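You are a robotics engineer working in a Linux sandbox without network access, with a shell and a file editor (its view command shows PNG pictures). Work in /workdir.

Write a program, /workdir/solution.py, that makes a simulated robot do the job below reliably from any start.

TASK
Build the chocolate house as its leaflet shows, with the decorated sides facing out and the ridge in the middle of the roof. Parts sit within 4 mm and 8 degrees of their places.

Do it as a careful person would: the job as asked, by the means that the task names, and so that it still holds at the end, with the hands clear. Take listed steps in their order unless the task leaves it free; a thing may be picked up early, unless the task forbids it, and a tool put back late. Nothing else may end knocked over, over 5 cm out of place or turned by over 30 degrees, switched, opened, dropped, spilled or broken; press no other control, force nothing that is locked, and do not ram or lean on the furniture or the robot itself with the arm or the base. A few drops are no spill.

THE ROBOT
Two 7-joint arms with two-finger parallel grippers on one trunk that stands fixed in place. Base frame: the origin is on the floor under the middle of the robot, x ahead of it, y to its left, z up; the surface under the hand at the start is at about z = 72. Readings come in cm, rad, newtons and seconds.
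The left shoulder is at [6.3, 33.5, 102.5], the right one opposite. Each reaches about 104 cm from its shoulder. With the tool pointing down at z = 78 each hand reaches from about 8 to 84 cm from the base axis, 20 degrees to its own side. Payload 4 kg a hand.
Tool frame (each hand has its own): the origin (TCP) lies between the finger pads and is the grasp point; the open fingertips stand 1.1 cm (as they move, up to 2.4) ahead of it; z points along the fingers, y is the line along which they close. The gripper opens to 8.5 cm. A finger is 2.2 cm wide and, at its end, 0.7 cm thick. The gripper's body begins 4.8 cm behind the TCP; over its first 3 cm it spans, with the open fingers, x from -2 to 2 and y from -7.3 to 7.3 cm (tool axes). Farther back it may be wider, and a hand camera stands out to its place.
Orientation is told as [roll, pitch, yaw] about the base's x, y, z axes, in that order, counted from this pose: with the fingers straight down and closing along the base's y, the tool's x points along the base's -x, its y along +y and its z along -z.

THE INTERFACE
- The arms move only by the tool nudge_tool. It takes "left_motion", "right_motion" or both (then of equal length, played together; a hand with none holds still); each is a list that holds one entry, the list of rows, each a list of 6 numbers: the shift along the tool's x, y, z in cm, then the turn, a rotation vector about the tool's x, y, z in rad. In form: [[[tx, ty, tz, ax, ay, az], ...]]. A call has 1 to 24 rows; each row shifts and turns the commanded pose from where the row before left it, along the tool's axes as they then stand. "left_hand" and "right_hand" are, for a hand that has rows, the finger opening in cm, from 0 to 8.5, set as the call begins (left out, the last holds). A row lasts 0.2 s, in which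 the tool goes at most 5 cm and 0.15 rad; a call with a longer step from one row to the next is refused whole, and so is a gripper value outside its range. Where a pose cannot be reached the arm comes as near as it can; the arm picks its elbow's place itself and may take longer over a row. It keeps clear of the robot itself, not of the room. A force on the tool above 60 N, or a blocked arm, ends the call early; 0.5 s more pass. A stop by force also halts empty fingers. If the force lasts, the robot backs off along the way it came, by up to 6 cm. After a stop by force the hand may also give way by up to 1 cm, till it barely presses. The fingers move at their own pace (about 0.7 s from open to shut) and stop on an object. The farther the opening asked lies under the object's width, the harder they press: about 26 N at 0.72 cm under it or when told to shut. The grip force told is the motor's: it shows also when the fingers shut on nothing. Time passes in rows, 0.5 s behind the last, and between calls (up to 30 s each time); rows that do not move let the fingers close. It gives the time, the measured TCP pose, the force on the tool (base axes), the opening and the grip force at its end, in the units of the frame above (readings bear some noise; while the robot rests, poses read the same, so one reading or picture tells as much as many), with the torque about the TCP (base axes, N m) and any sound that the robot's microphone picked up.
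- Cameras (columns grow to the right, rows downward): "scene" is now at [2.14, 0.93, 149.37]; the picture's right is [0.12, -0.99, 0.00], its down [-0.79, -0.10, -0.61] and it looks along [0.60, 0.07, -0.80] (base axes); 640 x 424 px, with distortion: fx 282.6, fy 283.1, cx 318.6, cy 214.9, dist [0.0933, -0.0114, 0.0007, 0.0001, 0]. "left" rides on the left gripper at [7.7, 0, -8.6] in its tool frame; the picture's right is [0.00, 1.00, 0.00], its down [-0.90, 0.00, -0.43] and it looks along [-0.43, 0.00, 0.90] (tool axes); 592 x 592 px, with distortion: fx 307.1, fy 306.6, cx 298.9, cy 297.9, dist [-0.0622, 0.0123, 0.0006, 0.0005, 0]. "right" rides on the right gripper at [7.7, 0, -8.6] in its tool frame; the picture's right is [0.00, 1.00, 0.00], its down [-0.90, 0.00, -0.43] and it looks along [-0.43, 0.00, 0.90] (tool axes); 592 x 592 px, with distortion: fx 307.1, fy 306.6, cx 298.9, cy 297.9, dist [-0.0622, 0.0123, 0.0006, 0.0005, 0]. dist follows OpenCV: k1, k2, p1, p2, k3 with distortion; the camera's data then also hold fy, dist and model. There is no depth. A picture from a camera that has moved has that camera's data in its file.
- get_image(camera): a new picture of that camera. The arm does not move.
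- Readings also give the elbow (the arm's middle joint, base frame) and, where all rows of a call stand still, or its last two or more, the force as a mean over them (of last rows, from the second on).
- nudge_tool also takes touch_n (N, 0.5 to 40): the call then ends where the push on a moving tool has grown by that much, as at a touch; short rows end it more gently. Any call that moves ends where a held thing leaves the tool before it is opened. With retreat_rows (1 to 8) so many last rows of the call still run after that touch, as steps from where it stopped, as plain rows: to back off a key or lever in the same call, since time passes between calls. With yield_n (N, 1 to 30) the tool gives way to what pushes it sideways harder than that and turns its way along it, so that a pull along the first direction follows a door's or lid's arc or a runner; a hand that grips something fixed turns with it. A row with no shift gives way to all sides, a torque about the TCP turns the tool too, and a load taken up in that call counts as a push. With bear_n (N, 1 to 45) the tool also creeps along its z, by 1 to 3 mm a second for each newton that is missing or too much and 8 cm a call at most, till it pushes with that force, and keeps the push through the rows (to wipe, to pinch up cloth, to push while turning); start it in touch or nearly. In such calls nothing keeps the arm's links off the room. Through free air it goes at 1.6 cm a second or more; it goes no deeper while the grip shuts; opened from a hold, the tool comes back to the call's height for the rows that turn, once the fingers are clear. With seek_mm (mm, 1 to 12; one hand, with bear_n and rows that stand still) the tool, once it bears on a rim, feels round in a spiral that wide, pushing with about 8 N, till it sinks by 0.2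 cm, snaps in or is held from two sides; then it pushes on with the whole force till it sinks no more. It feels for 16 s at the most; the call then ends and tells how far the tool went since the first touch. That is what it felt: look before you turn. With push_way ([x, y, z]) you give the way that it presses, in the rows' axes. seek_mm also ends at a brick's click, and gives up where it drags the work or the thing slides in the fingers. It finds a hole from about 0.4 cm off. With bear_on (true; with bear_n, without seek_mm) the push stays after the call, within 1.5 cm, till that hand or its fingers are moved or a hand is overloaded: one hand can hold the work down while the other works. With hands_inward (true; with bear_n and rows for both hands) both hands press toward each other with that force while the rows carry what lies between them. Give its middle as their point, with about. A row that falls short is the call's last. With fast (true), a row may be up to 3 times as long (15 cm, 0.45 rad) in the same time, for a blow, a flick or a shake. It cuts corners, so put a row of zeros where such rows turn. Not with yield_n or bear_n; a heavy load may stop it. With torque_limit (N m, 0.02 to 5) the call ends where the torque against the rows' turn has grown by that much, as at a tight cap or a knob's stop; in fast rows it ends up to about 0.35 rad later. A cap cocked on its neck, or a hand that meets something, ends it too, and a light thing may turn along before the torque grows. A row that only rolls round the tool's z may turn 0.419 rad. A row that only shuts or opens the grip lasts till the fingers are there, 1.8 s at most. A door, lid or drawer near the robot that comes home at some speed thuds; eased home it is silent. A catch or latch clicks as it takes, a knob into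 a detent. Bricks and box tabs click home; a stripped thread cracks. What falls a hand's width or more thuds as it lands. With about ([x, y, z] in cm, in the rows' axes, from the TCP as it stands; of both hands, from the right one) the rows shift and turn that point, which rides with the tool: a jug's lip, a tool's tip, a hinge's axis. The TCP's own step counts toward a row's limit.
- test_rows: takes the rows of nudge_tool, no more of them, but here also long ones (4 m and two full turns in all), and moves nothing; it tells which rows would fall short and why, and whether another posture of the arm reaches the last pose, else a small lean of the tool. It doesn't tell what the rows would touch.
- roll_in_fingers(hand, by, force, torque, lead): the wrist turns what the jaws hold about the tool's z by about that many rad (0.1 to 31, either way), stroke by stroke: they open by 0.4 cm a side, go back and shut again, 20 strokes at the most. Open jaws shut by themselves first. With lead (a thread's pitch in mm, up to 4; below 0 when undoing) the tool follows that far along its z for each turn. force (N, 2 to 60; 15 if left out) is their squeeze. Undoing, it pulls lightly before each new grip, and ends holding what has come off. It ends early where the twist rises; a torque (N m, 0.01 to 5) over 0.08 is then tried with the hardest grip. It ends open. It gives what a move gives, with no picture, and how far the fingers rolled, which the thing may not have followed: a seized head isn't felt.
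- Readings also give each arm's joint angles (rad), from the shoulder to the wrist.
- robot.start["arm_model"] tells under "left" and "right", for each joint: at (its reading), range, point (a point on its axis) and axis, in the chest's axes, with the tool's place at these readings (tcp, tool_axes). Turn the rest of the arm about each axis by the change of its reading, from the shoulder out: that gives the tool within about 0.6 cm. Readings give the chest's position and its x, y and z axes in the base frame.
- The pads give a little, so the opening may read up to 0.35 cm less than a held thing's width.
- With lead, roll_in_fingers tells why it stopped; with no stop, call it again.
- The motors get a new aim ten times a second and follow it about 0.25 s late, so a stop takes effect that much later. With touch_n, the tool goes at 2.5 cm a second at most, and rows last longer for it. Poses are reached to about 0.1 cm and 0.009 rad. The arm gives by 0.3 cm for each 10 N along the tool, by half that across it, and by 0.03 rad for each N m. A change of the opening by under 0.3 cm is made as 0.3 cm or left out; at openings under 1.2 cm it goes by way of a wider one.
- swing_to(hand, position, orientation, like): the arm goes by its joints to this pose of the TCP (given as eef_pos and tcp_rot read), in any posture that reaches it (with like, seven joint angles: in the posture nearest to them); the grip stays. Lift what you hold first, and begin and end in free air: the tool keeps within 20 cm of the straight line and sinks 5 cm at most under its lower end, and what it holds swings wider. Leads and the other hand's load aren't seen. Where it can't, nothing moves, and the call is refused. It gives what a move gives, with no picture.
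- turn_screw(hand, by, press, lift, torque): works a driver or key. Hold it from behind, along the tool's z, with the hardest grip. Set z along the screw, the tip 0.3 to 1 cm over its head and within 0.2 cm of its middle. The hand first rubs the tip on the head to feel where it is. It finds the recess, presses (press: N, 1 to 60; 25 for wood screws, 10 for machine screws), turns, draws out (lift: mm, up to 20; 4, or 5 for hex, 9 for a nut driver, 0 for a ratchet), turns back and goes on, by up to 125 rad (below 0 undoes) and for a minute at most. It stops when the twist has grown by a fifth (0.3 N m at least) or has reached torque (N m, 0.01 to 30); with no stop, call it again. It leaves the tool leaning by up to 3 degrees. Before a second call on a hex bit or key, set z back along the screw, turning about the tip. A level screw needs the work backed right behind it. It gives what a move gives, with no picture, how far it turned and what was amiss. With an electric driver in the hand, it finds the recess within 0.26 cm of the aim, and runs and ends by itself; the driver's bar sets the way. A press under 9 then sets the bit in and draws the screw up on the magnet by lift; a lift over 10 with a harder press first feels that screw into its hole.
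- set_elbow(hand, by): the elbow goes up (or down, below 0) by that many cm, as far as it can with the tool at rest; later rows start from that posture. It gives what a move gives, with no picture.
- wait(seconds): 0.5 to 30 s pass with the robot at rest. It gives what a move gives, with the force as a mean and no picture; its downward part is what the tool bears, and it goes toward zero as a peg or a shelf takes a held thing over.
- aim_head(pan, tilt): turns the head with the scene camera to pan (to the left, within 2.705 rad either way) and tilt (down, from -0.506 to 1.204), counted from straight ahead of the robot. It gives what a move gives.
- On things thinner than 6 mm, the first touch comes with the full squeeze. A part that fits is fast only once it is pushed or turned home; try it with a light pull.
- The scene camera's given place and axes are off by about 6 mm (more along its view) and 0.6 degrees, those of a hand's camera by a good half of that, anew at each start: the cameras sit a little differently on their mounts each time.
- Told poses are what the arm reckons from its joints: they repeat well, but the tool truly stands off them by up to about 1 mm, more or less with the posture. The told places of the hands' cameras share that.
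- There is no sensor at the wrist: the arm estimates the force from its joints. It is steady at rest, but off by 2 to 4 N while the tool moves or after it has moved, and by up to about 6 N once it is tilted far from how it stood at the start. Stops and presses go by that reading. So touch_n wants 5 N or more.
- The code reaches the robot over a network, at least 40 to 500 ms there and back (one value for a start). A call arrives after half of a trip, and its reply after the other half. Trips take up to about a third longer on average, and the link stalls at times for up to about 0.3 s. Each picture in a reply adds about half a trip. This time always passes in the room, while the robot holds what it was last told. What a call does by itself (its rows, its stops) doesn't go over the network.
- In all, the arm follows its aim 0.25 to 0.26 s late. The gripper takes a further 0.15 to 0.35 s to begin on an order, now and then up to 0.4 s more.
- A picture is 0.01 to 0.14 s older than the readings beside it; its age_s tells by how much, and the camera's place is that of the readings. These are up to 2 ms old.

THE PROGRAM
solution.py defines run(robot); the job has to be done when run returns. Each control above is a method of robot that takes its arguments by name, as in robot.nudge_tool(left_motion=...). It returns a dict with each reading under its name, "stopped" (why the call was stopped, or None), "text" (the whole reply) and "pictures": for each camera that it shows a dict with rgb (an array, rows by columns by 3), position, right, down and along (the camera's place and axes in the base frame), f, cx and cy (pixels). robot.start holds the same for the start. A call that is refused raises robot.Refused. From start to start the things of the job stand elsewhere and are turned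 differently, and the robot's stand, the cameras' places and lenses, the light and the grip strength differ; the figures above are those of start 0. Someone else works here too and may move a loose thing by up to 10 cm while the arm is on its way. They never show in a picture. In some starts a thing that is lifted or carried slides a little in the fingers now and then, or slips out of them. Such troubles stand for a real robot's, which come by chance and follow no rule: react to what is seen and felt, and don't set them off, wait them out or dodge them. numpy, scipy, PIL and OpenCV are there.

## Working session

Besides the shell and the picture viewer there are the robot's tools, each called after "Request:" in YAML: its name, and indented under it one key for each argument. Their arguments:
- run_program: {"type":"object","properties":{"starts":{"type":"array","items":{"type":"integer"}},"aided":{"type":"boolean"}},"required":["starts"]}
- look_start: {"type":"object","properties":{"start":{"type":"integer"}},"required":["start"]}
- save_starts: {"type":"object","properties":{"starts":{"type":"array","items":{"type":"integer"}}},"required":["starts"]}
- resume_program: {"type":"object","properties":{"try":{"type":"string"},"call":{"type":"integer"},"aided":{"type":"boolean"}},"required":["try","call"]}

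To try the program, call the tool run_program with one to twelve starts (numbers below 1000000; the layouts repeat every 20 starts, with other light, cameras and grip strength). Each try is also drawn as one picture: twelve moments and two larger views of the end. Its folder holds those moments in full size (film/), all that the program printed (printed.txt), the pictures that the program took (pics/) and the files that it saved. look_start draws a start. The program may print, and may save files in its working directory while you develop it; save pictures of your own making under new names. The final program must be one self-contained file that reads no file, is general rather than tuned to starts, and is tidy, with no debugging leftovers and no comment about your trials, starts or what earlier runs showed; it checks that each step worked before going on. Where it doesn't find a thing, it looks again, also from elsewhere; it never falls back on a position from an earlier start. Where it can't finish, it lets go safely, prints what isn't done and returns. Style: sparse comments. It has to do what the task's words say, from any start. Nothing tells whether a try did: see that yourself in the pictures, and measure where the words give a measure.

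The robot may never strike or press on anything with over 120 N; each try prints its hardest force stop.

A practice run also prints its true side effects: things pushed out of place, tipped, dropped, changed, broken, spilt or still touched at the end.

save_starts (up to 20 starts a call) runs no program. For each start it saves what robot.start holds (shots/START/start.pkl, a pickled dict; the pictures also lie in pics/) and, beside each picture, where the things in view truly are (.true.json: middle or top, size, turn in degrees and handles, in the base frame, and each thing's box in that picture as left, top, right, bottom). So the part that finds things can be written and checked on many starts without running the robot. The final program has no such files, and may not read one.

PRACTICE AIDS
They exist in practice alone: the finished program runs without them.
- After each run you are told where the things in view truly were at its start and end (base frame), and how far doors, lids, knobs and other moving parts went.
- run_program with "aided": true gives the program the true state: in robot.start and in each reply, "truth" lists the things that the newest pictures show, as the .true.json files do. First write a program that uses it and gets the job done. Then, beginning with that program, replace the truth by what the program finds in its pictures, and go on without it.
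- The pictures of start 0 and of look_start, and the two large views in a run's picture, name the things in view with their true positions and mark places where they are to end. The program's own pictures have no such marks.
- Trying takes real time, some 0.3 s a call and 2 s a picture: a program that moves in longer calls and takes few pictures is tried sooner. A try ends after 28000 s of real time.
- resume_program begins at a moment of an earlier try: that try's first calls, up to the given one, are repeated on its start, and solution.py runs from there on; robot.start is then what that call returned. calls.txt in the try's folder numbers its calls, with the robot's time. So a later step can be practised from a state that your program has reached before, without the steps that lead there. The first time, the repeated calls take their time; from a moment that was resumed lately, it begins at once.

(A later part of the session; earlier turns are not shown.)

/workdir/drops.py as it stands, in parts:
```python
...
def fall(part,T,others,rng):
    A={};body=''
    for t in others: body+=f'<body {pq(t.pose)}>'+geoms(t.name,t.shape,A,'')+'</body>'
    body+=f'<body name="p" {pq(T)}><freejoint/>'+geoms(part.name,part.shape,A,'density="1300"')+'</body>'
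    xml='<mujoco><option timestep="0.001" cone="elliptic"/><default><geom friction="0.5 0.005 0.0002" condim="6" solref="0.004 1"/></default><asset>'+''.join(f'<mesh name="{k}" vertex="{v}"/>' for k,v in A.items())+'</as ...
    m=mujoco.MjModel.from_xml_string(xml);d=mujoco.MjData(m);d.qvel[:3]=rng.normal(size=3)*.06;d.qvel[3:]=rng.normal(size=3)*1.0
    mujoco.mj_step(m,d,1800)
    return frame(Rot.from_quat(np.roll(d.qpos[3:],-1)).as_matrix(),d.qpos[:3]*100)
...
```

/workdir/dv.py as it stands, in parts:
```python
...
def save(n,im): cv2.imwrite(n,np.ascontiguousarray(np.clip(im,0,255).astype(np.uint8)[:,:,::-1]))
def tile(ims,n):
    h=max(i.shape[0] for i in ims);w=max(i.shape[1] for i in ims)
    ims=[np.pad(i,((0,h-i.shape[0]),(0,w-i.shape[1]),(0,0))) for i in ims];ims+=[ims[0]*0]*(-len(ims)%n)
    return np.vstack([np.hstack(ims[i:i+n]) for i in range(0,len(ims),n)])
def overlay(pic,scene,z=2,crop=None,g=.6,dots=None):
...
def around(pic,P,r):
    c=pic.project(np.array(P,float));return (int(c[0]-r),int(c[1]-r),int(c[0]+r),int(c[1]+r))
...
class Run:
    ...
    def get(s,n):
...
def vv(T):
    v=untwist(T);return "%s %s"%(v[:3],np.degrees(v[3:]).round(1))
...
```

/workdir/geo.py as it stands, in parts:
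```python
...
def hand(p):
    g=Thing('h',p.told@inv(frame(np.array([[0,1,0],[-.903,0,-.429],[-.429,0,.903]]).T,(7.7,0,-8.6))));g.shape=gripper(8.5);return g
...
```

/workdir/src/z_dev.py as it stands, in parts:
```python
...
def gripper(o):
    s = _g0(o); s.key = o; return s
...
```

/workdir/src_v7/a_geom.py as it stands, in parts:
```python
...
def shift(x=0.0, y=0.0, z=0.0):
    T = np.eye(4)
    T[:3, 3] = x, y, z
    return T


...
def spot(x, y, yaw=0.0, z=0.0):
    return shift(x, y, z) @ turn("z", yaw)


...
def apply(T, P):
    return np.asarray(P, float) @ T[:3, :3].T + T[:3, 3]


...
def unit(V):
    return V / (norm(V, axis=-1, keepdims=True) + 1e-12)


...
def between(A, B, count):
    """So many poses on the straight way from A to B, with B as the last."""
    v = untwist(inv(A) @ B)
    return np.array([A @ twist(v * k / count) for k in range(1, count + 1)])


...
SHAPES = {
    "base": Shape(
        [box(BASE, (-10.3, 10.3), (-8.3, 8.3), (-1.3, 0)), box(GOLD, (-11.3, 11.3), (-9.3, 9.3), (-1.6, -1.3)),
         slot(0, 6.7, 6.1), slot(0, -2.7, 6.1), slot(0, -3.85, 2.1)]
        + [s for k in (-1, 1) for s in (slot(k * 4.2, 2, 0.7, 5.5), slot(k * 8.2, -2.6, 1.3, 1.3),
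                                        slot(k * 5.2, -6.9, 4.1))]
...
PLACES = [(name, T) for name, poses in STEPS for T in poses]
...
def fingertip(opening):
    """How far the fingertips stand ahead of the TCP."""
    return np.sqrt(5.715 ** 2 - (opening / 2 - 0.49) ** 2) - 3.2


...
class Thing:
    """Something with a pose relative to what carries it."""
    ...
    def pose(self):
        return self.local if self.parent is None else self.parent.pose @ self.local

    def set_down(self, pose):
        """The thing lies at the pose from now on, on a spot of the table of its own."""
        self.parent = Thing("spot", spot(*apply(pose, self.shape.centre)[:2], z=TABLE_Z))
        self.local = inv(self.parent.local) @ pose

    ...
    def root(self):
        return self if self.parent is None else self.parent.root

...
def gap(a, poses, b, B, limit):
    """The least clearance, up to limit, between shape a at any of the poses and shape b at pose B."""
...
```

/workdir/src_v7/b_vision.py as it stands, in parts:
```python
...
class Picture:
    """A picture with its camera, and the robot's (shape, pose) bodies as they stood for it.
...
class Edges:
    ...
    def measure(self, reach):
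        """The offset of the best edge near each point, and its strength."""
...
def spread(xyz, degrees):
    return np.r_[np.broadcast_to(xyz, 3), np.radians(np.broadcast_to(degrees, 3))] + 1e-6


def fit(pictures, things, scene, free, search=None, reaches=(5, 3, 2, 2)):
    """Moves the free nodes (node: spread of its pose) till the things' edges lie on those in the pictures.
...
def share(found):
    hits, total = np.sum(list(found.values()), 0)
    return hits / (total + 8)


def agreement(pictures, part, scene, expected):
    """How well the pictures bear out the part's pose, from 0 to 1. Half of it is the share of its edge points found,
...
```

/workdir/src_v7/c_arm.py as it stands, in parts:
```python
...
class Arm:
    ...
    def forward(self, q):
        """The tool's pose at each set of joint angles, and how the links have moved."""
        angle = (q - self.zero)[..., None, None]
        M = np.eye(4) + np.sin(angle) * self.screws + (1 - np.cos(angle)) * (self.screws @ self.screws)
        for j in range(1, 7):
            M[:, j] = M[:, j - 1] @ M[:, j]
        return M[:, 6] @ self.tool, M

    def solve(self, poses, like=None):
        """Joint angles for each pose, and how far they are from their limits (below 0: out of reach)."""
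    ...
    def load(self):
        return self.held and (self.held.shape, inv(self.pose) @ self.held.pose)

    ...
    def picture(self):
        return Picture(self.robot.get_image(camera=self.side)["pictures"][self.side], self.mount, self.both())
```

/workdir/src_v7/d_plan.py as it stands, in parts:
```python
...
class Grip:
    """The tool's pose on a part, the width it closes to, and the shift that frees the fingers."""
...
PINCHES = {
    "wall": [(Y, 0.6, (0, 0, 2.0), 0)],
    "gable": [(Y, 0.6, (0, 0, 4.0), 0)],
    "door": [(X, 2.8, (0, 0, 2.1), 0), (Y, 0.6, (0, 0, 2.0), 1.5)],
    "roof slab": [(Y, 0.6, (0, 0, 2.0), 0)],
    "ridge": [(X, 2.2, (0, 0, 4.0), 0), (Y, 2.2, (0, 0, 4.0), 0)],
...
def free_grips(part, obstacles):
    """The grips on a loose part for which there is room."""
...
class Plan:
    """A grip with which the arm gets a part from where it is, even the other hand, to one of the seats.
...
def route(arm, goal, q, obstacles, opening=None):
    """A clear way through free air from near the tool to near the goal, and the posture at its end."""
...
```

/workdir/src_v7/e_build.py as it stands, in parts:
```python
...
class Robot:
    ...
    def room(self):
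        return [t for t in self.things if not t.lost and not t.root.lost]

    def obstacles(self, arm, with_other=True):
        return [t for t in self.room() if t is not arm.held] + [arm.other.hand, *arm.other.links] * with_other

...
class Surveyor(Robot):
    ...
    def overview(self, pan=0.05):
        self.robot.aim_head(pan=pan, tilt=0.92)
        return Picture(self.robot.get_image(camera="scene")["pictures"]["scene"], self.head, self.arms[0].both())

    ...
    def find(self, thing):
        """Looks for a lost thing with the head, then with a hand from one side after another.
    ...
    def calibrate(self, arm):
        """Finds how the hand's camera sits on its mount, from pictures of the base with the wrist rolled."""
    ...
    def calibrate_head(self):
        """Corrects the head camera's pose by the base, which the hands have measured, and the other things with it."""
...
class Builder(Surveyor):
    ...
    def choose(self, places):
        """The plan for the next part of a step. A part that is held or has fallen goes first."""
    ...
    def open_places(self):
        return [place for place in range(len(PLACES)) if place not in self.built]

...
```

```bash
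cd /workdir && ls runs | tr '\n' ' ' | cut -c1-3000; cat > drops2.py <<'E'
from drops import *
def job(name):
    r=Run(name);r.rgb=lambda i:np.zeros((592,592,3),np.float32);rng=np.random.default_rng(int(name[-2:]));out=[];done=set()
    for n,(tag,_) in r.snaps.items():
        if tag!='travel':continue
        k=r.get(n);b,arm=k['b'],k['arm']
        if not arm.held or len(b.built) in done:continue
        done.add(len(b.built));part=arm.held
        way=route(arm,k['goal'],k['q'],b.obstacles(arm))
        if way is None:continue
        W=np.concatenate([between(arm.pose,way[0][0],3),way[0],[k['goal']]])
        for j in (rng.integers(3),rng.integers(len(W)),len(W)-1-rng.integers(3)):
            out.append((name,n,part.name,fall(part,W[j]@arm.load[1],[t for t in b.room() if t is not part],rng)))
    return out
if __name__=='__main__':
    from multiprocessing import Pool
    with Pool(2) as p: D=sum(p.map(job,sys.argv[1:],1),[])
    pickle.dump(D,open('drops2.pkl','wb'));print(Counter(d[2] for d in D))
E
export OMP_NUM_THREADS=1 OPENBLAS_NUM_THREADS=1; time python3 drops2.py $(for i in $(seq 64 73); do echo 018_start$i; done) 015_start54 015_start55 $(for i in $(seq 56 63); do echo 017_start$i; done)
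```

```text
002_start0 003_start0 004_start1 005_start0 005_start2 005_start3 007_start1 007_start3 008_start10 008_start11 008_start4 008_start5 008_start6 008_start7 008_start8 008_start9 009_start12 009_start13 009_start14 009_start15 009_start16 009_start17 009_start18 009_start19 010_start17 011_start17 012_start20 012_start21 012_start22 012_start23 012_start24 012_start25 012_start26 012_start27 013_start28 013_start29 013_start30 013_start31 013_start32 013_start33 013_start34 013_start35 014_start36 014_start37 014_start38 014_start39 014_start40 014_start41 014_start42 014_start43 014_start44 014_start45 015_start46 015_start47 015_start48 015_start49 015_start50 015_start51 015_start52 015_start53 015_start54 015_start55 016_start51 017_start56 017_start57 017_start58 017_start59 017_start60 017_start61 017_start62 017_start63 018_start64 018_start65 018_start66 018_start67 018_start68 018_start69 018_start70 018_start71 018_start72 018_start73 019_start74 019_start75 019_start76 019_start77 019_start78 019_start79 019_start80 019_start81 019_start82 019_start83 020_start104 020_start125 020_start146 020_start167 020_start188 020_start209 020_start230 020_start251 020_start272 020_start293 021_start302 021_start309 021_start312 021_start315 022_start302 022_start309 022_start312 022_start315 023_start400 023_start421 023_start442 023_start463 023_start492 023_start514 023_start535 023_start556 023_start577 023_start598 024_start604 024_start625 024_start646 024_start667 024_start688 024_start709 024_start730 024_start751 024_start773 024_start799 025_start688 026_start688 
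Counter({'wall': 120, 'gable': 111, 'roof slab': 108, 'fence': 96, 'tree': 81, 'ridge': 54, 'door': 51})
real	0m53.869s
user	1m40.949s
sys	0m2.064s
```

```bash
cd /workdir && cat > cen.py <<'E'
from dv import *
import sys
R={}
def state(d):
    name,n,pn,T=d
    if name not in R: R.clear();R[name]=Run(name);R[name].rgb=lambda i:np.zeros((592,592,3),np.float32)
    k=R[name].get(n);b,arm=k['b'],k['arm'];part=arm.held;arm.held=None;part.set_down(T)
    others=[t for t in b.room() if t is not part]
    for a in b.arms:
        a.hand.local=a.parked;a.joints=a.PARKED.copy();a.width=8.5;a.hand.shape=gripper(8.5)
        for link,M in zip(a.links,a.forward(a.joints[None])[1][0,[2,4]]): link.local=M
    return b,part,others
def places_of(b):
    p=b.open_places();return [x for x in p if PLACES[x][0]==PLACES[p[0]][0]]
def job(d):
    b,part,others=state(d);t=time.time()
    plan=b.choose(places_of(b))
    return plan.cost,time.time()-t,[o.name for o in others if gap(part.shape,part.pose,o.shape,o.pose,.2)<.1]
if __name__=='__main__':
    from multiprocessing import Pool
    D=pickle.load(open('drops2.pkl','rb'))
    with Pool(2) as p: res=p.map(job,D,15)
    pickle.dump(res,open('cen.pkl','wb'))
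    bad=[i for i,r in enumerate(res) if r[0]==np.inf];print(len(bad),'of',len(D))
    for i in bad:
        d=D[i];print(i,d[0],d[2],apply(d[3],SHAPES[d[2]].centre),'y',d[3][:3,1],res[i][2])
E
export OMP_NUM_THREADS=1 OPENBLAS_NUM_THREADS=1; time python3 cen.py
```

```text
Still running in the background as job /tmp/bash_jobs.1000/038bcbde9923 (pid 7695).
```

```bash
ps aux | grep cen.py | head; free -m; cat /tmp/bash_jobs.1000/038bcbde9923/stdout; sed -n 140,366p /workdir/src/b_vision.py
```

```text
agent     8233  0.0  0.0   4320  2704 ?        S    03:59   0:00 grep cen.py
               total        used        free      shared  buff/cache   available
Mem:            3984        1108        2563          13         571        2876
Swap:              0           0           0
            node.local = start[k] @ twist((x * sigma)[6 * k:6 * k + 6])

    def linearise(x):
        set_to(x)
        edges = [Edges(p, things, scene) for p in pictures]
        J = np.zeros((sum(len(e.pixels) for e in edges), len(x)))
        for k in np.nonzero(sigma > 2e-6)[0]:
            set_to(x + 0.01 * np.eye(len(x))[k])
            J[:, k] = np.concatenate([e.offsets() for e in edges]) / 0.01
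        set_to(x)
        return edges, J

    x = np.zeros(len(sigma))
    if search:
        edges, J = linearise(x)
        x = coarse_search(edges, J, np.repeat([n in search for n in nodes], 6))
    for reach in reaches:
        edges, J = linearise(x)
        offset, strength = (np.concatenate(a) for a in zip(*[e.measure(reach) for e in edges]))
        trust = np.clip((strength - 2) / 10, 0, 1) / 0.6 ** 2
        step = np.zeros(len(x))
        for scale in (reach / 2, reach / 3, reach / 4, reach / 4, reach / 5):
            w = trust / (1 + ((offset - J @ step) / scale) ** 2) ** 2
            step = np.linalg.solve((J.T * w) @ J + np.eye(len(x)), (J.T * w) @ offset - x)
        x = x + step
    set_to(x)
    found = (abs(offset - J @ step) < 1.0) & (strength > 3)
    which = np.concatenate([e.which for e in edges])
    return {t: (found[which == k].sum(), (which == k).sum()) for k, t in enumerate(things)}


def share(found):
    hits, total = np.sum(list(found.values()), 0)
    return hits / (total + 8)


def agreement(pictures, part, scene, expected):
    """How well the pictures bear out the part's pose, from 0 to 1. Half of it is the share of its edge points found,
    out of at least so many, half the share of those that tell about the motion that is borne out least."""
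    rows, found = [], []
    for picture in pictures:
        edges = Edges(picture, [part], scene)
        P = edges.points()
        slope = np.stack([((picture.project(P + 0.01 * a) - edges.pixels) * edges.normal).sum(1) for a in (X, Y, Z)], 1)
        allowed = np.clip(8 * norm(slope, axis=1), 1, 2)
        rows.append(10 * np.c_[slope, np.cross(P - part.middle, slope) / 3] / allowed[:, None])
        offset, strength = edges.measure(3)
        found.append((abs(offset) < allowed) & (strength > 3))
    J, found = np.vstack(rows), np.concatenate(found)
    weakest = eigh((J.T * found) @ J + 1.2 * np.eye(6), J.T @ J + 2 * np.eye(6), eigvals_only=True)[0]
    return ((found.sum() + 5) / (max(len(found), expected) + 10) + weakest) / 2


def refit(pictures, part, node, scene, close, wide):
    """Fits the part by moving the node that carries it: within the close spread, unless a search within one of the
    wide ones agrees clearly better, in edges and in colours. Returns the agreement."""
    slacks = {p.slack: spread(0.07, 0) for p in pictures[1:]}
    start, best, views = {n: n.local for n in (node, *slacks)}, None, []
    expected = 0.9 * sum(len(Edges(p, [part], scene).pixels) for p in pictures)
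    afar = [(shift(x, 0, z), wide[0]) for z in (1.0, 2.0, 0, -1.0) for x in (0, -1.0, 1.0) if x or z]
    for k, (offset, reach) in enumerate([(np.eye(4), reach) for reach in (close, *wide)] + afar):
        if k and best[1] > (0.78 if k <= len(wide) else 0.55):
            break
        node.local = node.local @ offset
        if k:
            fit(pictures, [part], scene, {node: reach}, [node], (5,))
        fit(pictures, [part], scene, {node: np.maximum(close, reach / 3), **slacks}, None, (3, 2, 2))
        agrees = agreement(pictures, part, scene, expected)
        value = agrees - (k > 0) * max(0.08, 0.5 - expected / 60) - 0.08 * (k > len(wide))
        if not k:
            nearest = part.pose
        elif value > best[0] - 0.1 and not near(part.pose, nearest, 0.1, 1.5):
            views = views or [Colours(p, [t for t in scene if t is not part]) for p in pictures]
            new, old = (rating(views, [(part.shape, np.eye(4))], T) for T in (part.pose, nearest))
            value += np.clip((new - old) / (max(abs(new), abs(old)) + 1), -1, 0.15)
        if not k or value > best[0]:
            best = value, agrees, node.local
        for n in start:
            n.local = start[n]
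    node.local = best[2]
    return best[1]


def coarse_search(edges, J, active):
    """The linearised pose change, within about three spreads, that puts most points on edges."""
    if not len(J):
        return np.zeros(J.shape[1])
    reach = int(np.clip(3 * np.percentile(norm(J[:, active], axis=1), 90), 6, 60))
    S = np.vstack([e.strength(reach) for e in edges])
    pick = np.linspace(0, len(J) - 1, min(len(J), 400)).astype(int)
    S, J = (S / (S + 10))[pick], J[pick]
    rng = np.random.default_rng(0)
    tries, width, blur = np.zeros((1, J.shape[1])), 1.4, reach / 10
    for count in (4000, 1500, 1500, 1000, 1000, 600):
        field = gaussian_filter1d(S, max(blur, 0.7) / Edges.STEP, axis=1)
        field = np.pad(field - field.mean(1, keepdims=True), ((0, 0), (1, 1)))
        tries = np.vstack([tries, tries[rng.integers(len(tries), size=count)]
                           + rng.normal(size=(count, J.shape[1])) * width * active])
        k = np.rint((tries @ J.T + reach) / Edges.STEP + 1).astype(int).clip(0, field.shape[1] - 1)
        score = field[np.arange(len(J)), k].mean(1) - 0.001 * (tries ** 2).sum(1)
        tries = tries[np.argsort(-score)[:max(5, count // 100)]]
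        width, blur = min(width * 0.55, 0.4), blur * 0.6
    return tries[0]


def grooves_in_front(pictures, slab, scene):
    """Whether the pictures show the slab's grooves on its model's front, and a smooth middle on its back."""
    x, z = np.meshgrid(np.add.outer((-2, 0, 2), np.linspace(-0.7, 0.7, 15)), np.linspace(0, 5.3, 18))
    vote = 0
    for picture in pictures:
        eye = picture.pose[:3, 3]
        facing = unit(apply(inv(slab.pose), eye) - slab.shape.centre)[1]
        P = apply(slab.pose, np.stack([x, np.full_like(x, 0.3 * np.sign(facing)), z], -1))
        pixels = picture.project(P)
        seen = (picture.meets(scene, picture.rays(pixels))[0].reshape(x.shape) == scene.index(slab)) & picture.shows(pixels)
        light = np.log(picture.sample(pixels).clip(0).mean(2) + 15).reshape(18, 3, 15)
        dips = light - np.linspace(light[..., 0], light[..., -1], 15, axis=-1)
        for k, rows in enumerate(seen.reshape(18, 3, 15).all(2).T):
            if rows.sum() > 3:
                vote -= facing * rows.mean() * np.clip(np.log(np.ptp(np.median(dips[rows, k], 0)) / 0.09 + 1e-6), -1, 1)
    return vote >= 0


def tone(rgb):
    """Brightness and two hues of the colours, in units of their usual scatter."""
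    r, g, b = np.moveaxis(np.log(np.maximum(rgb, 0) + 20), -1, 0)
    return np.stack([(r + g) / 0.36, (r - g) / 0.045, (g - b) / 0.17], -1)


def likelihood(tones, material, normal):
    """How likely the tones are for the material, which may lie in shadow, mirror the lamps or be too dark for the camera."""
    shadow, total = 0.3 * (tone(LIT) - tone(SHADED))[material], 0
    stretch = 1 + (shadow ** 2).sum(-1)
    for weight, gloss in ((0.04, 0), (0.015, 0.012), (0.01, 0.04), (0.012, -0.002)):
        off = tones - tone(255 * ((shaded(material, normal) / 255) ** 2.2 + gloss).clip(0) ** (1 / 2.2))
        total = total + weight / (1 + ((off ** 2).sum(-1) - (off * shadow).sum(-1) ** 2 / stretch) / 5) ** 4
    return total / np.sqrt(stretch)


class Colours:
    """Tells how much better a picture's colours fit the scene with one more thing in it."""

    def __init__(self, picture, scene):
        self.picture, self.eye = picture, picture.pose[:3, 3]
        rgb = cv2.GaussianBlur(picture.rgb, (0, 0), 0.7)
        rows, columns = np.indices(rgb.shape[:2])
        grid = np.stack([columns, rows], -1)[::3, ::3] + 1.0
        _, self.depth, material, normal = (a.reshape(*grid.shape[:2], *a.shape[1:])[rows // 3, columns // 3]
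                                           for a in picture.meets(scene, picture.rays(grid)))
        self.bare = material == TABLE
        table = self.bare & (norm((tone(rgb) - tone(LIT[TABLE])) / (3.5, 2, 2), axis=-1) < 1)
        if table.sum() > 200:
            rgb = rgb * (LIT[TABLE] / np.median(rgb[table], 0))[[0, 1, 1]]
        self.tones = tone(rgb)
        cells = tuple(np.moveaxis((self.tones - self.tones.min((0, 1))).astype(int), -1, 0))
        counts = np.zeros([c.max() + 1 for c in cells])
        np.add.at(counts, cells, 1 / rows.size)
        glare = self.bare * np.clip((rgb[..., 1] - 195) / 30, 0, 1)
        self.plain = (0.3 * gaussian_filter(counts, 0.7)[cells] + 0.0005 + 0.02 * glare + 0.015 * (material == PAPER)
                      + 0.7 * likelihood(self.tones, material, normal) * (material < ROBOT))
        self.gains, self.known = np.zeros((len(LIT), 3, *rows.shape), np.float32), set()

    def discount(self, earlier):
        """Explains away the clutter that an earlier view from the same place shows alike."""
        if near(self.picture.told, earlier.picture.told, 0.3, 0.3):
            self.plain += 0.1 * (earlier.bare & (norm(self.tones - earlier.tones, axis=-1) < 1))

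    def scorer(self, bodies, pose, count):
        """A function that rates poses, near the given one, of the (shape, local pose) bodies."""
        corners = np.vstack([apply(pose @ T, shape.corners) for shape, T in bodies]) - self.eye
        ahead = unit(corners.mean(0))
        axes = np.linalg.svd(corners - np.outer(corners @ ahead, ahead), False)[2][:2]
        flat = corners @ axes.T / np.maximum(corners @ ahead, 3)[:, None]
        cell = np.sqrt(np.ptp(flat, axis=0).prod() / count)
        grid = np.stack(np.meshgrid(*(np.arange(a + cell / 2, b + cell / 2, cell) for a, b in zip(flat.min(0), flat.max(0)))), -1)
        rays = unit(ahead + grid.reshape(-1, 2) @ axes)
        hits = trace([(shape, pose @ T) for shape, T in bodies], self.eye, rays)
        rays, _, depth, material, normal = (a[hits[0] >= 0] for a in (rays, *hits))
        points, facing = apply(inv(pose), self.eye + rays * depth[:, None]), normal @ pose[:3, :3]
        area = (cell * depth) ** 2 / np.maximum(0.15, -(rays * normal).sum(1))
        for kind, up in product(set(material) - self.known, range(3)):
            self.gains[kind, up] = np.log(0.12 + 0.88 * likelihood(self.tones, kind, up / 2 * Z) / self.plain).clip(None, 2.5)
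        self.known.update(material)

        def score(poses):
            turned = poses[:, :3, :3].transpose(0, 2, 1)
            P, N = points @ turned + poses[:, None, :3, 3], facing @ turned
            pixels, distance = self.picture.project(P), norm(P - self.eye, axis=2)
            shown = self.picture.shows(pixels, 0)
            at = tuple(np.moveaxis(np.rint(pixels * shown[..., None]).astype(int)[..., ::-1], -1, 0))
            weight = area * np.maximum(0, ((self.eye - P) * N).sum(2)) / distance * (shown & (distance < self.depth[at] + 0.6))
            gain = self.gains[(material, np.rint(2 * N[..., 2].clip(0, 1)).astype(int), *at)]
            return (weight * gain * ((self.eye[2] - TABLE_Z) / distance) ** 2).sum(1)

        return score


def rating(views, bodies, pose):
    return sum(view.scorer(bodies, pose, 2500)(pose[None])[0] for view in views)


def scan(views, bodies, groups, sway):
    """The poses at which the bodies best explain the colours, with their scores. The search begins with the groups
    of like-turned poses and then lets the best of them sway by about so much."""
    def rate(pose, count):
        scorers = [view.scorer(bodies, pose, count) for view in views]
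        return lambda poses: sum(score(poses) for score in scorers)

    found = []
    for poses in groups:
        scores = rate(poses[len(poses) // 2], 120)(poses)
        found += [(scores[k], poses[k]) for k in np.argsort(-scores)[:12]]
    centre, best, rng = bodies[0][0].centre, [], np.random.default_rng(0)
    for _, T in sorted(found, key=lambda f: -f[0]):
        if len(best) < 10 and not any(near(T @ shift(*centre), B @ shift(*centre), 4, 40) for B in best):
            best.append(T)
    found = []
    for T in best:
        for count, width in ((300, 1), (300, 0.7), (800, 0.4), (1500, 0.2)):
            score = rate(T, count)
            for _ in range(3):
                pivot = shift(*apply(T, centre))
                tries = np.array([T] + [pivot @ twist(v) @ inv(pivot) @ T for v in rng.normal(size=(40, 6)) * sway * width])
                scores = score(tries)
                T = tries[scores.argmax()]
        found.append((scores.max(), T))
    return sorted(found, key=lambda f: -f[0])
```

```bash
cd /workdir && cat > g30.py <<'E'
from dv import *
import sys
d='runs/024_start667'
fs=[f for f in sorted(glob.glob(d+'/pics/*.png'),key=lambda p:int(os.path.basename(p).split('_')[0])) if not os.path.basename(f).startswith('000')]
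F=dict(zip([int(l.split()[0]) for l in open(d+'/calls.txt') if 'get_image' in l],fs))
st=pickle.load(open('shots/7/start.pkl','rb'))
class Rb: start=st
A=Arm(Rb,'right')
def pic(c):
    j=json.load(open(F[c][:-4]+'.json'));j['rgb']=cv2.imread(F[c])[:,:,::-1];return Picture(j)
base=Thing('base',spot(50.7,-5.8,-93,73.6));S=[base]+[Thing(n,T,base) for n,T in PLACES[:3]]
ims=[];last=None
for c in (255,251,248,245,235,191,188,152,132,129,120):
    a,b=pic(c),pic(c+1);hand=a.told@inv(A.camera)
    a.bodies=b.bodies=[(gripper(.6),hand),(gripper(8.5),b.told@inv(A.camera))]
    fit([a],S,S,{base:spread(.6,1)},[base]);fit([b],S,S,{b.slack:spread(.6,1)},[b.slack])
    g=Thing('gable',base.pose@PLACES[3][1] if last is None else hand@last)
    r=fit([a,b],[g],S+[g],{g:spread((.4,.2,.4),(2,5,2))},[g]);r0=fit([a,b],S,S+[g],{base:spread(.2,.5),b.slack:spread(.2,.5)})
    r=fit([a,b],[g],S+[g],{g:spread(.2,2)});last=inv(hand)@g.pose
    print(c,'%.2f %.2f'%(share(r0),share(r)),'gable vs seat',vv(inv(base.pose@PLACES[3][1])@g.pose),' tip in gable',apply(inv(last),fingertip(.6)*Z),inv(last)[:3,2],inv(last)[:3,1],'hand',hand[:3,3])
    for w in S[1:3]:
        l=w.local;fit([a,b],[w],S+[g],{w:spread(.1,3)});print('      wall',vv(inv(l)@w.local),end='');w.local=l
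    print()
    if c in(251,132): ims+=[overlay(p,S+[g],3,around(p,g.middle,110)) for p in (a,b)]
save('v/a.png',tile(ims,2))
E
OMP_NUM_THREADS=1 python3 g30.py
```

```text
255 0.94 0.87 gable vs seat [-0.05  0.02  0.13] [-0.9  0.7  0.2]  tip in gable [-0.42  0.18  9.03] [-0.09  0.02 -1.  ] [-0.01  1.    0.02] hand [48.22 -5.46 85.66]
      wall [ 0.    0.03 -0.02] [ 0.1 -0.3 -0.2]      wall [-0.01 -0.07 -0.02] [-1.3 -0.4 -0.3]
251 0.94 0.90 gable vs seat [-0.11 -0.1   1.39] [-1.   1.1  0.2]  tip in gable [-0.3   0.2   9.07] [-0.1   0.03 -0.99] [-0.    1.    0.03] hand [48.08 -5.52 86.97]
      wall [-0.01  0.04 -0.02] [ 0.2 -0.5 -0.3]      wall [-0.08 -0.07 -0.03] [-1.6  0.2  0.2]
248 0.94 0.87 gable vs seat [-0.    0.04  0.59] [-1.   0.1 -0. ]  tip in gable [-0.31  0.21  9.15] [-0.1   0.02 -0.99] [-0.01  1.    0.02] hand [48.23 -5.48 86.23]
      wall [-0.01  0.04 -0.02] [ 0.3  0.5 -0.3]      wall [-0.04 -0.06 -0.04] [-1.4 -0.   0. ]
245 0.93 0.86 gable vs seat [-1.21 -4.05  3.92] [-3.4  0.8  0.4]  tip in gable [-0.39  0.24  8.8 ] [-0.09  0.06 -0.99] [0.   1.   0.06] hand [44.49 -4.02 89.14]
      wall [-0.03  0.04 -0.03] [ 0.6  0.5 -0. ]      wall [-0.03 -0.1   0.02] [-1.9  0.3 -0.1]
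235 0.93 0.81 gable vs seat [ 0.36 -0.22  1.3 ] [-3.9  0.7  0.3]  tip in gable [-0.38  0.22  8.62] [-0.07  0.06 -1.  ] [-0.    1.    0.07] hand [48.45 -5.77 86.41]
      wall [-0.02  0.03 -0.02] [ 0.3 -0.3 -0.1]      wall [-0.05 -0.06 -0.03] [-1.3  0.3  0.1]
191 0.92 0.74 gable vs seat [-0.3  -0.54  1.3 ] [-5.5  2.7  0.2]  tip in gable [-0.37  0.12  8.63] [-0.01  0.1  -0.99] [-0.    0.99  0.1 ] hand [48.23 -5.33 86.42]
      wall [ 0.    0.07 -0.03] [ 0.4 -0.2 -0.1]      wall [ 0.05 -0.1   0.  ] [-1.6 -0.  -0.4]
188 0.93 0.84 gable vs seat [-1.23 -3.91  3.89] [-3.5  1.3  0.5]  tip in gable [-0.37  0.24  8.78] [-0.04  0.06 -1.  ] [0.   1.   0.06] hand [44.65 -4.01 89.12]
      wall [-0.04  0.06 -0.04] [0.4 0.2 0. ]      wall [-0.   -0.11  0.03] [-1.7  0.1 -0.4]
152 0.92 0.75 gable vs seat [-0.39 -0.8   1.55] [-7.7  2.1  0.4]  tip in gable [-0.36  0.09  8.69] [-0.01  0.14 -0.99] [-0.    0.99  0.14] hand [48.3  -5.14 86.7 ]
      wall [ 0.    0.07 -0.03] [ 0.6  0.2 -0.3]      wall [-0.   -0.09 -0.01] [-1.5  0.1 -0.4]
132 0.93 0.75 gable vs seat [-0.47 -0.85  1.65] [-7.6  2.6  0.2]  tip in gable [-0.33  0.11  8.7 ] [ 0.    0.14 -0.99] [-0.    0.99  0.14] hand [48.26 -5.18 86.79]
      wall [ 0.    0.03 -0.02] [ 0.1 -0.1 -0.3]      wall [ 0.01 -0.08 -0.01] [-1.5  0.3 -0.4]
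129 0.90 0.84 gable vs seat [-0.52 -4.79  1.58] [-5.1 -2.3  0.3]  tip in gable [-0.22  0.28  8.75] [-0.04  0.09 -1.  ] [0.   1.   0.09] hand [44.18 -4.09 86.82]
      wall [ 0.    0.07 -0.02] [ 0.3 -0.5 -0. ]      wall [ 0.05 -0.09  0.02] [-1.3  0.  -0.3]
120 0.89 0.39 gable vs seat [ 3.39 -4.06  1.34] [-3.1 14.5 -4.7]  tip in gable [-3.36  0.06  8.28] [ 0.23  0.07 -0.97] [-0.09  1.    0.05] hand [44.37 -7.47 86.78]
      wall [-0.01  0.06 -0.05] [ 0.6 -0.3 -0.2]      wall [-0.06 -0.05 -0.09] [-1.4  0.4 -0.1]
```

View /workdir/v/a.png

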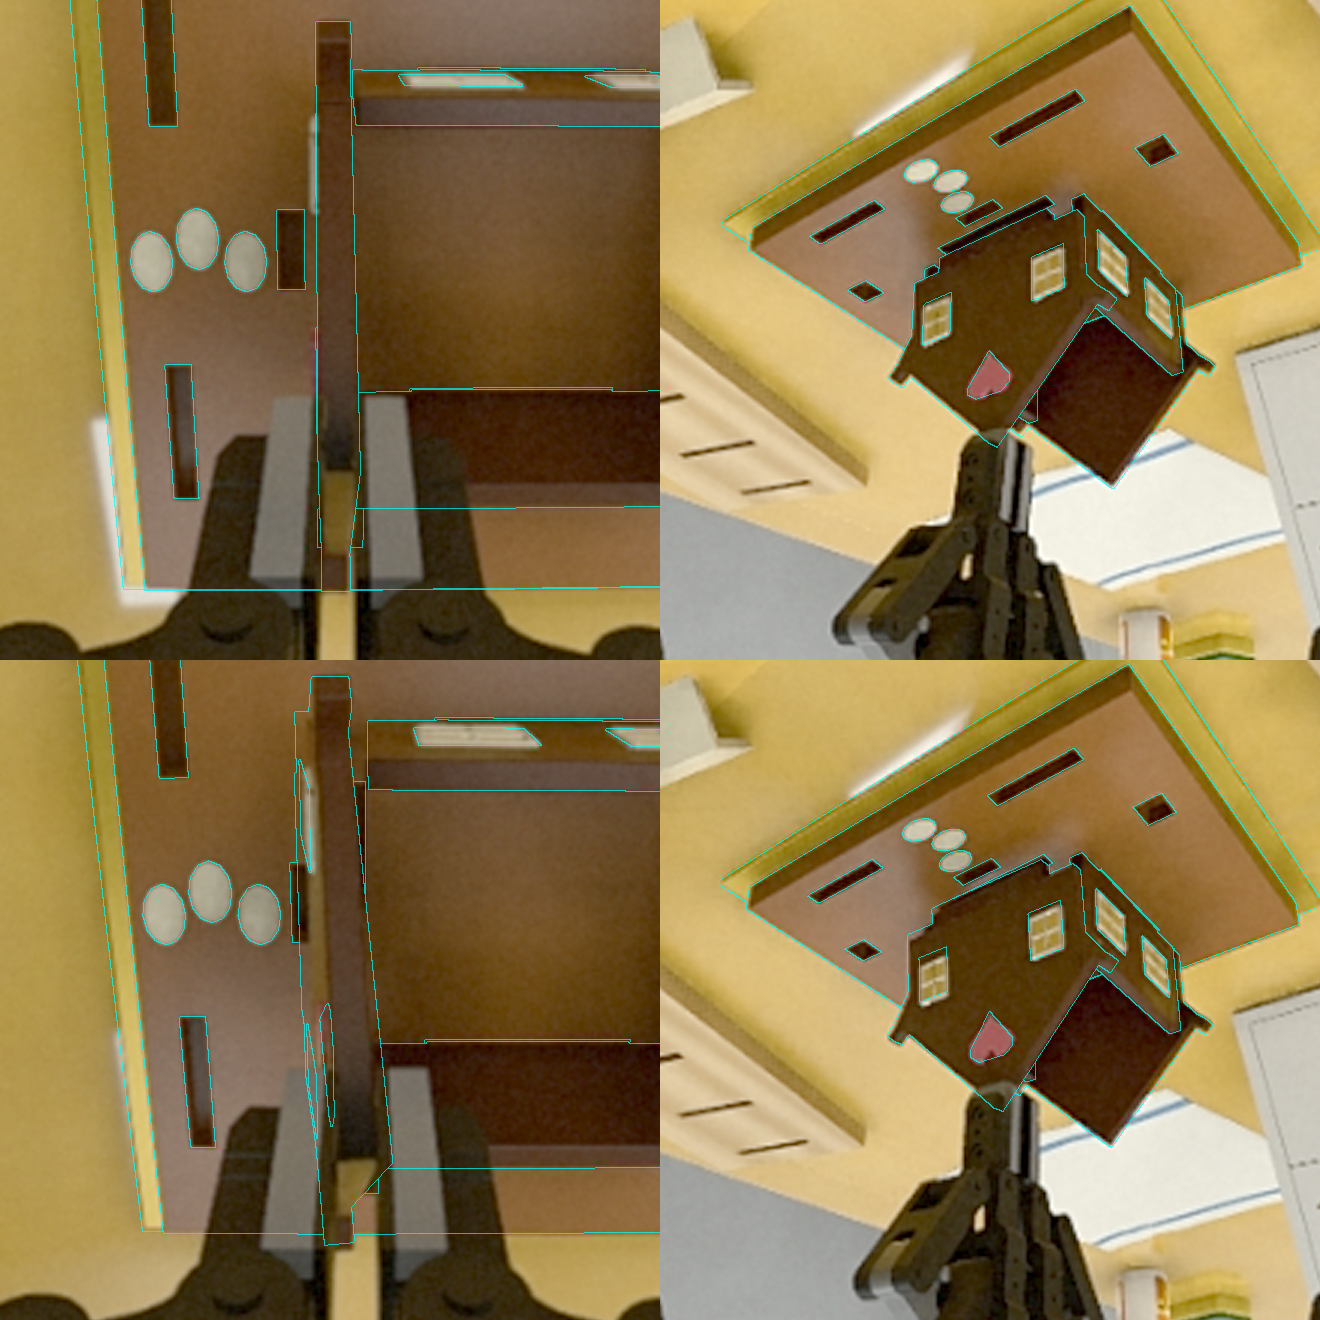

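```bash
cd /workdir && cat > rp.py <<'E'
# rebuild a Builder from the pictures of a clean run
from dv import *
class Replay:
    def __init__(s,name):
        d='runs/'+name;s.lay=int(name.split('start')[1])%20
        fs=[f for f in sorted(glob.glob(d+'/pics/*.png'),key=lambda p:int(os.path.basename(p).split('_')[0])) if not os.path.basename(f).startswith('000')]
        s.F=dict(zip([int(l.split()[0]) for l in open(d+'/calls.txt') if 'get_image' in l],fs))
        s.start=pickle.load(open(f'shots/{s.lay}/start.pkl','rb'));s.b=b=Builder(s);s.queue=list(s.F)
        b.clear_view=lambda:0;b.travel=lambda *a:0
        for t in b.things:
            if t.lost:b.find(t)
        for a in b.arms:b.calibrate(a)
        for a in b.arms:s.put_arm(a,a.parked)
        b.calibrate_head()
    def put_arm(s,a,T):
        a.hand.local=T;a.joints=a.solve(T)[0][0]
        for link,M in zip(a.links,a.forward(a.joints[None])[1][0,[2,4]]): link.local=M
    def aim_head(s,**k):
        for a in s.b.arms:s.put_arm(a,a.parked)
    def get_image(s,camera):
        f=s.F[s.queue.pop(0)];assert camera in f,(camera,f)
        j=json.load(open(f[:-4]+'.json'));j['rgb']=cv2.imread(f)[:,:,::-1]
        for a in s.b.arms:
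            if a.side==camera:s.put_arm(a,Picture(j).told@inv(a.camera))
        return dict(pictures={camera:j})
    def pics(s,*cs):
        out=[]
        for _ in (0,1):
            s.queue=list(cs);out=[s.b.overview() if 'scene' in s.F[c] else s.b.arms['right' in s.F[c]].picture() for c in cs]
        return out
    def built(s,n,order=None):
        b=s.b
        for k in range(len(b.built),n):
            c=[t for t in b.things if t.name==PLACES[k][0] and t not in b.built.values()];t=c[(order or {}).get(k,0)]
            t.parent,t.local,b.built[k]=b.base,PLACES[k][1],t
E
cat > g30.py <<'E'
from rp import *
r=Replay('024_start667');b=r.b;r.built(3);arm=b.arms[1];g=[t for t in b.things if t.name=='gable'][1]
arm.hand.shape=gripper(.6);ims=[]
pads=Thing('pads',shift(z=fingertip(.6)-.3),arm.hand);p0=pads.local
g.parent=pads;g.local=inv(pads.local)@inv(Grip(np.array([-.3,0,9.05]),unit(np.array([-.1,0,-1])),Y,.6,Z).pose);arm.held=g
for c in (255,251,248,245,235,191,188,152,132,129):
    P=r.pics(c,c+1);b.measure(P,b.base,.6);out=[]
    for tilt in (.05,2):
        pads.local=p0;fit(P,[g],b.room(),{pads:spread((.3,.05,.3),(tilt,3,tilt))},[pads]);fit(P,[g],b.room(),{pads:spread((.1,.05,.1),(tilt,1,tilt)),P[1].slack:spread(.07,0)})
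        out+=['%.2f %s'%(agreement(P,g,b.room(),0),vv(inv(p0)@pads.local))]
    print(c,*out,'| vs seat',vv(inv(b.base.pose@PLACES[3][1])@g.pose))
    if c in(251,132): ims+=[overlay(p,b.room(),3,around(p,g.middle,110)) for p in P]
save('v/a.png',tile(ims,2))
E
OMP_NUM_THREADS=1 python3 g30.py; cat /tmp/bash_jobs.1000/038bcbde9923/stdout
```

```text
Traceback (most recent call last):
  File "/workdir/g30.py", line 2, in <module>
    r=Replay('024_start667');b=r.b;r.built(3);arm=b.arms[1];g=[t for t in b.things if t.name=='gable'][1]
  File "/workdir/rp.py", line 12, in __init__
    for a in b.arms:b.calibrate(a)
                    ~~~~~~~~~~~^^^
  File "e_build.py", line 291, in calibrate
  File "e_build.py", line 63, in park
    if isinstance(o,tuple) and o and isinstance(o[0],str) and o[0][0]=='@':
                           ^^^^^^^^^^^^^^^^^^^^^^^^^^^^^
  File "c_arm.py", line 115, in move
  File "c_arm.py", line 115, in <genexpr>
  File "c_arm.py", line 92, in call
AttributeError: 'Replay' object has no attribute 'nudge_tool'
```

```bash
cd /workdir && sed -i 's/b.travel=lambda \*a:0/b.travel=b.park=lambda *a:0/' rp.py && OMP_NUM_THREADS=1 python3 g30.py; cat /tmp/bash_jobs.1000/038bcbde9923/stdout
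```

```text
255 0.73 [-0.19 -0.    0.47] [0.  0.4 0. ] 0.75 [-0.19  0.02  0.46] [0.8 0.8 0.5] | vs seat [-0.03  0.03  0.11] [-0.9  0.7  0.2]
251 0.70 [-0.08 -0.11  0.5 ] [ 0.  -0.1  0. ] 0.86 [-0.12  0.01  0.51] [1.5 0.5 0.1] | vs seat [-0.08 -0.09  1.37] [-1.   1.2  0.1]
248 0.70 [-0.1  -0.07  0.65] [ 0.  -0.3 -0. ] 0.79 [-0.05 -0.    0.57] [1.1 0.1 0.1] | vs seat [-0.03  0.07  0.6 ] [-0.9  0.1  0.2]
245 0.51 [-0.1  -0.26  0.12] [ 0. -0.  0.] 0.82 [-0.14  0.01  0.09] [3.6 1.  0.3] | vs seat [-1.21 -4.11  3.99] [-3.4  0.6  0.2]
235 0.57 [-0.14 -0.25  0.09] [ 0.   0.9 -0. ] 0.64 [-0.16  0.02  0.06] [3.6 1.6 0.4] | vs seat [ 0.41 -0.22  1.27] [-3.9  0.6  0.2]
191 0.59 [-0.08 -0.26  0.02] [0. 3. 0.] 0.60 [-0.09 -0.05  0.02] [3.  3.8 0.5] | vs seat [-0.12 -0.3   1.3 ] [-2.8  1.2 -0.1]
188 0.53 [ 0.03 -0.27  0.18] [ 0.  2. -0.] 0.76 [-0.06  0.01  0.02] [ 3.6  3.8 -0. ] | vs seat [-1.28 -3.97  4.01] [-3.5  1.2  0.5]
152 0.46 [-0.24 -0.2   0.3 ] [0.  3.3 0. ] 0.63 [-0.07  0.    0.03] [5.2 3.8 0.5] | vs seat [-0.21 -0.55  1.58] [-5.   0.5  0.2]
132 0.47 [-0.24 -0.16  0.33] [0.  3.8 0. ] 0.59 [0.01 0.   0.06] [5.4 4.5 0.3] | vs seat [-0.37 -0.65  1.68] [-5.3  1.2  0.1]
129 0.39 [-0.26 -0.17  0.44] [0.  3.4 0. ] 0.79 [ 0.06 -0.03  0.15] [4.9 3.7 0. ] | vs seat [-0.57 -4.79  1.6 ] [-5.1 -2.4  0.3]
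```

```bash
cat /tmp/bash_jobs.1000/038bcbde9923/stdout; cd /workdir; python3 -c "
import pickle,numpy as np
r=pickle.load(open('cen.pkl','rb'));t=np.array([x[1] for x in r]);print(t.mean(),t.max())"
```

```text
34 of 621
10 018_start64 gable [74.57  8.56 73.25] y [0.21 0.01 0.98] ['base']
16 018_start64 roof slab [61.84 24.23 76.05] y [ 0.75 -0.02 -0.66] ['roof holder', 'roof slab']
18 018_start64 roof slab [73.88 22.33 72.55] y [-0.  0. -1.] []
29 018_start64 tree [67.56  9.39 75.16] y [-0.25  0.11  0.96] ['base']
34 018_start64 fence [69.74  3.65 75.42] y [0.22 0.88 0.43] ['base', 'tree']
51 018_start65 roof slab [72.55 32.2  73.07] y [-0.18 -0.06 -0.98] ['roof holder', 'leaflet']
52 018_start65 roof slab [71.74 25.29 73.49] y [-0.07  0.2  -0.98] ['roof holder']
84 018_start66 roof slab [58.16 26.34 74.1 ] y [0. 0. 1.] ['roof holder']
94 018_start66 tree [45.75 29.23 75.09] y [ 0.76 -0.36 -0.54] ['roof holder', 'fence']
122 018_start67 roof slab [ 55.79 -16.98  73.59] y [-0.05  0.46 -0.89] ['base']
153 018_start68 roof slab [62.5  25.61 74.04] y [0. 0. 1.] ['roof holder']
186 018_start69 roof slab [58.44 31.33 73.  ] y [-0.22 -0.02 -0.98] ['roof holder']
219 018_start70 roof slab [70.74 32.47 73.71] y [-0.48 -0.01 -0.88] ['roof holder']
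255 018_start71 roof slab [49.92 34.39 74.09] y [ 0.  0. -1.] ['roof holder', 'roof slab']
258 018_start71 roof slab [58.37 36.73 73.46] y [-0.27  0.03 -0.96] ['roof holder']
288 018_start72 roof slab [69.16 30.55 73.48] y [-0.39 -0.05 -0.92] ['roof holder']
296 018_start72 ridge [66.97 19.79 74.14] y [ 0.98 -0.01 -0.21] ['roof holder']
324 018_start73 roof slab [64.5  26.74 73.02] y [-0.24 -0.06 -0.97] ['roof holder']
327 018_start73 roof slab [50.99 19.71 75.69] y [0.5  0.12 0.86] ['roof holder', 'fence']
333 018_start73 tree [42.13 17.7  75.02] y [ 0.66  0.73 -0.16] ['roof holder', 'fence', 'tree']
335 018_start73 tree [44.09  9.55 73.5 ] y [0.17 0.97 0.19] ['base', 'roof holder']
357 015_start54 roof slab [67.44 19.5  74.03] y [0. 0. 1.] ['roof holder']
394 015_start55 roof slab [68.26 19.85 76.26] y [0.7  0.13 0.7 ] ['roof holder', 'roof slab']
396 015_start55 roof slab [62.21 20.19 75.59] y [0.46 0.09 0.88] ['roof holder', 'fence']
434 017_start56 fence [67.2  -4.66 72.3 ] y [-0.  0.  1.] []
450 017_start57 roof slab [52.2  22.24 74.02] y [-0. -0. -1.] ['roof holder', 'roof slab']
451 017_start57 roof slab [47.42 24.37 75.48] y [ 0.44 -0.16  0.89] ['roof holder', 'fence']
480 017_start58 roof slab [51.98 25.16 74.03] y [-0. -0. -1.] ['roof holder']
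483 017_start58 roof slab [59.91 22.98 73.58] y [-0.43  0.04 -0.9 ] ['roof holder']
485 017_start58 roof slab [51.02 12.67 73.18] y [ 0.01 -0.33 -0.94] ['base', 'roof holder']
513 017_start59 roof slab [48.25 21.6  75.55] y [ 0.47 -0.09  0.88] ['roof holder', 'fence']
538 017_start60 gable [ 81.65 -20.6   72.95] y [-0.14 -0.07 -0.99] ['wall holder']
549 017_start60 roof slab [74.43 40.05 73.56] y [-0.39 -0.16 -0.91] ['roof holder']
582 017_start61 roof slab [46.22 28.57 75.59] y [ 0.47 -0.14  0.87] ['roof holder', 'fence']
6.932137707389304 34.58246040344238
```

```bash
cd /workdir && cat > cen2.py <<'E'
from cen import *
D=pickle.load(open('drops2.pkl','rb'));res=pickle.load(open('cen.pkl','rb'))
def job(i):
    b,part,others=state(D[i]);out=[]
    ok=lambda O:any(Plan(a,part,[],O).cost<np.inf for a in b.arms)
    for t in others:
        if t.name in PINCHES and gap(part.shape,part.pose,t.shape,t.pose,7)<7 or t.name=='leaflet' and gap(part.shape,part.pose,t.shape,t.pose,12)<12:
            if ok([o for o in others if o is not t]):
                out.append(t.name+('(built)' if t.root.name=='base' else ''))
                if t.name=='leaflet':
                    for be in (.5,-1,-2,-3.5):
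                        t.berth=max(be,.5);l=t.local;t.local=shift(.5-be if be<0 else 0)@l;k=ok(others);t.local=l;t.berth=1.5
                        if k: out.append(be);break
    return i,D[i][2],res[i][2],len(free_grips(part,others)),out
if __name__=='__main__':
    from multiprocessing import Pool
    with Pool(2) as p:
        for r in p.imap(job,[i for i,r in enumerate(res) if r[0]==np.inf]):print(*r,flush=True)
E
export OMP_NUM_THREADS=1 OPENBLAS_NUM_THREADS=1; time python3 cen2.py
```

```text
10 gable ['base'] 12 ['gable(built)']
16 roof slab ['roof holder', 'roof slab'] 2 ['roof slab']
18 roof slab [] 0 ['leaflet', 0.5]
29 tree ['base'] 0 []
34 fence ['base', 'tree'] 0 []
51 roof slab ['roof holder', 'leaflet'] 0 ['leaflet', -3.5]
52 roof slab ['roof holder'] 0 ['leaflet', -1]
84 roof slab ['roof holder'] 0 ['roof slab']
94 tree ['roof holder', 'fence'] 0 ['fence']
122 roof slab ['base'] 0 []
153 roof slab ['roof holder'] 0 ['roof slab']
186 roof slab ['roof holder'] 0 ['leaflet', -2]
219 roof slab ['roof holder'] 0 []
255 roof slab ['roof holder', 'roof slab'] 0 ['roof slab']
258 roof slab ['roof holder'] 0 ['leaflet', -2]
288 roof slab ['roof holder'] 0 []
296 ridge ['roof holder'] 21 []
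324 roof slab ['roof holder'] 0 ['leaflet', -1]
327 roof slab ['roof holder', 'fence'] 0 ['fence', 'tree']
333 tree ['roof holder', 'fence', 'tree'] 0 ['fence']
335 tree ['base', 'roof holder'] 0 []
357 roof slab ['roof holder'] 0 ['roof slab']
394 roof slab ['roof holder', 'roof slab'] 0 ['roof slab']
396 roof slab ['roof holder', 'fence'] 0 ['fence', 'tree']
434 fence [] 0 ['tree(built)', 'leaflet', 0.5]
450 roof slab ['roof holder', 'roof slab'] 0 ['roof slab']
451 roof slab ['roof holder', 'fence'] 12 ['fence', 'tree']
480 roof slab ['roof holder'] 0 ['roof slab']
483 roof slab ['roof holder'] 0 ['leaflet', -1]
485 roof slab ['base', 'roof holder'] 0 []
513 roof slab ['roof holder', 'fence'] 0 ['fence', 'tree']
538 gable ['wall holder'] 18 []
549 roof slab ['roof holder'] 11 []
582 roof slab ['roof holder', 'fence'] 12 ['fence', 'tree']
real	2m40.439s
user	5m9.391s
sys	0m2.378s
```

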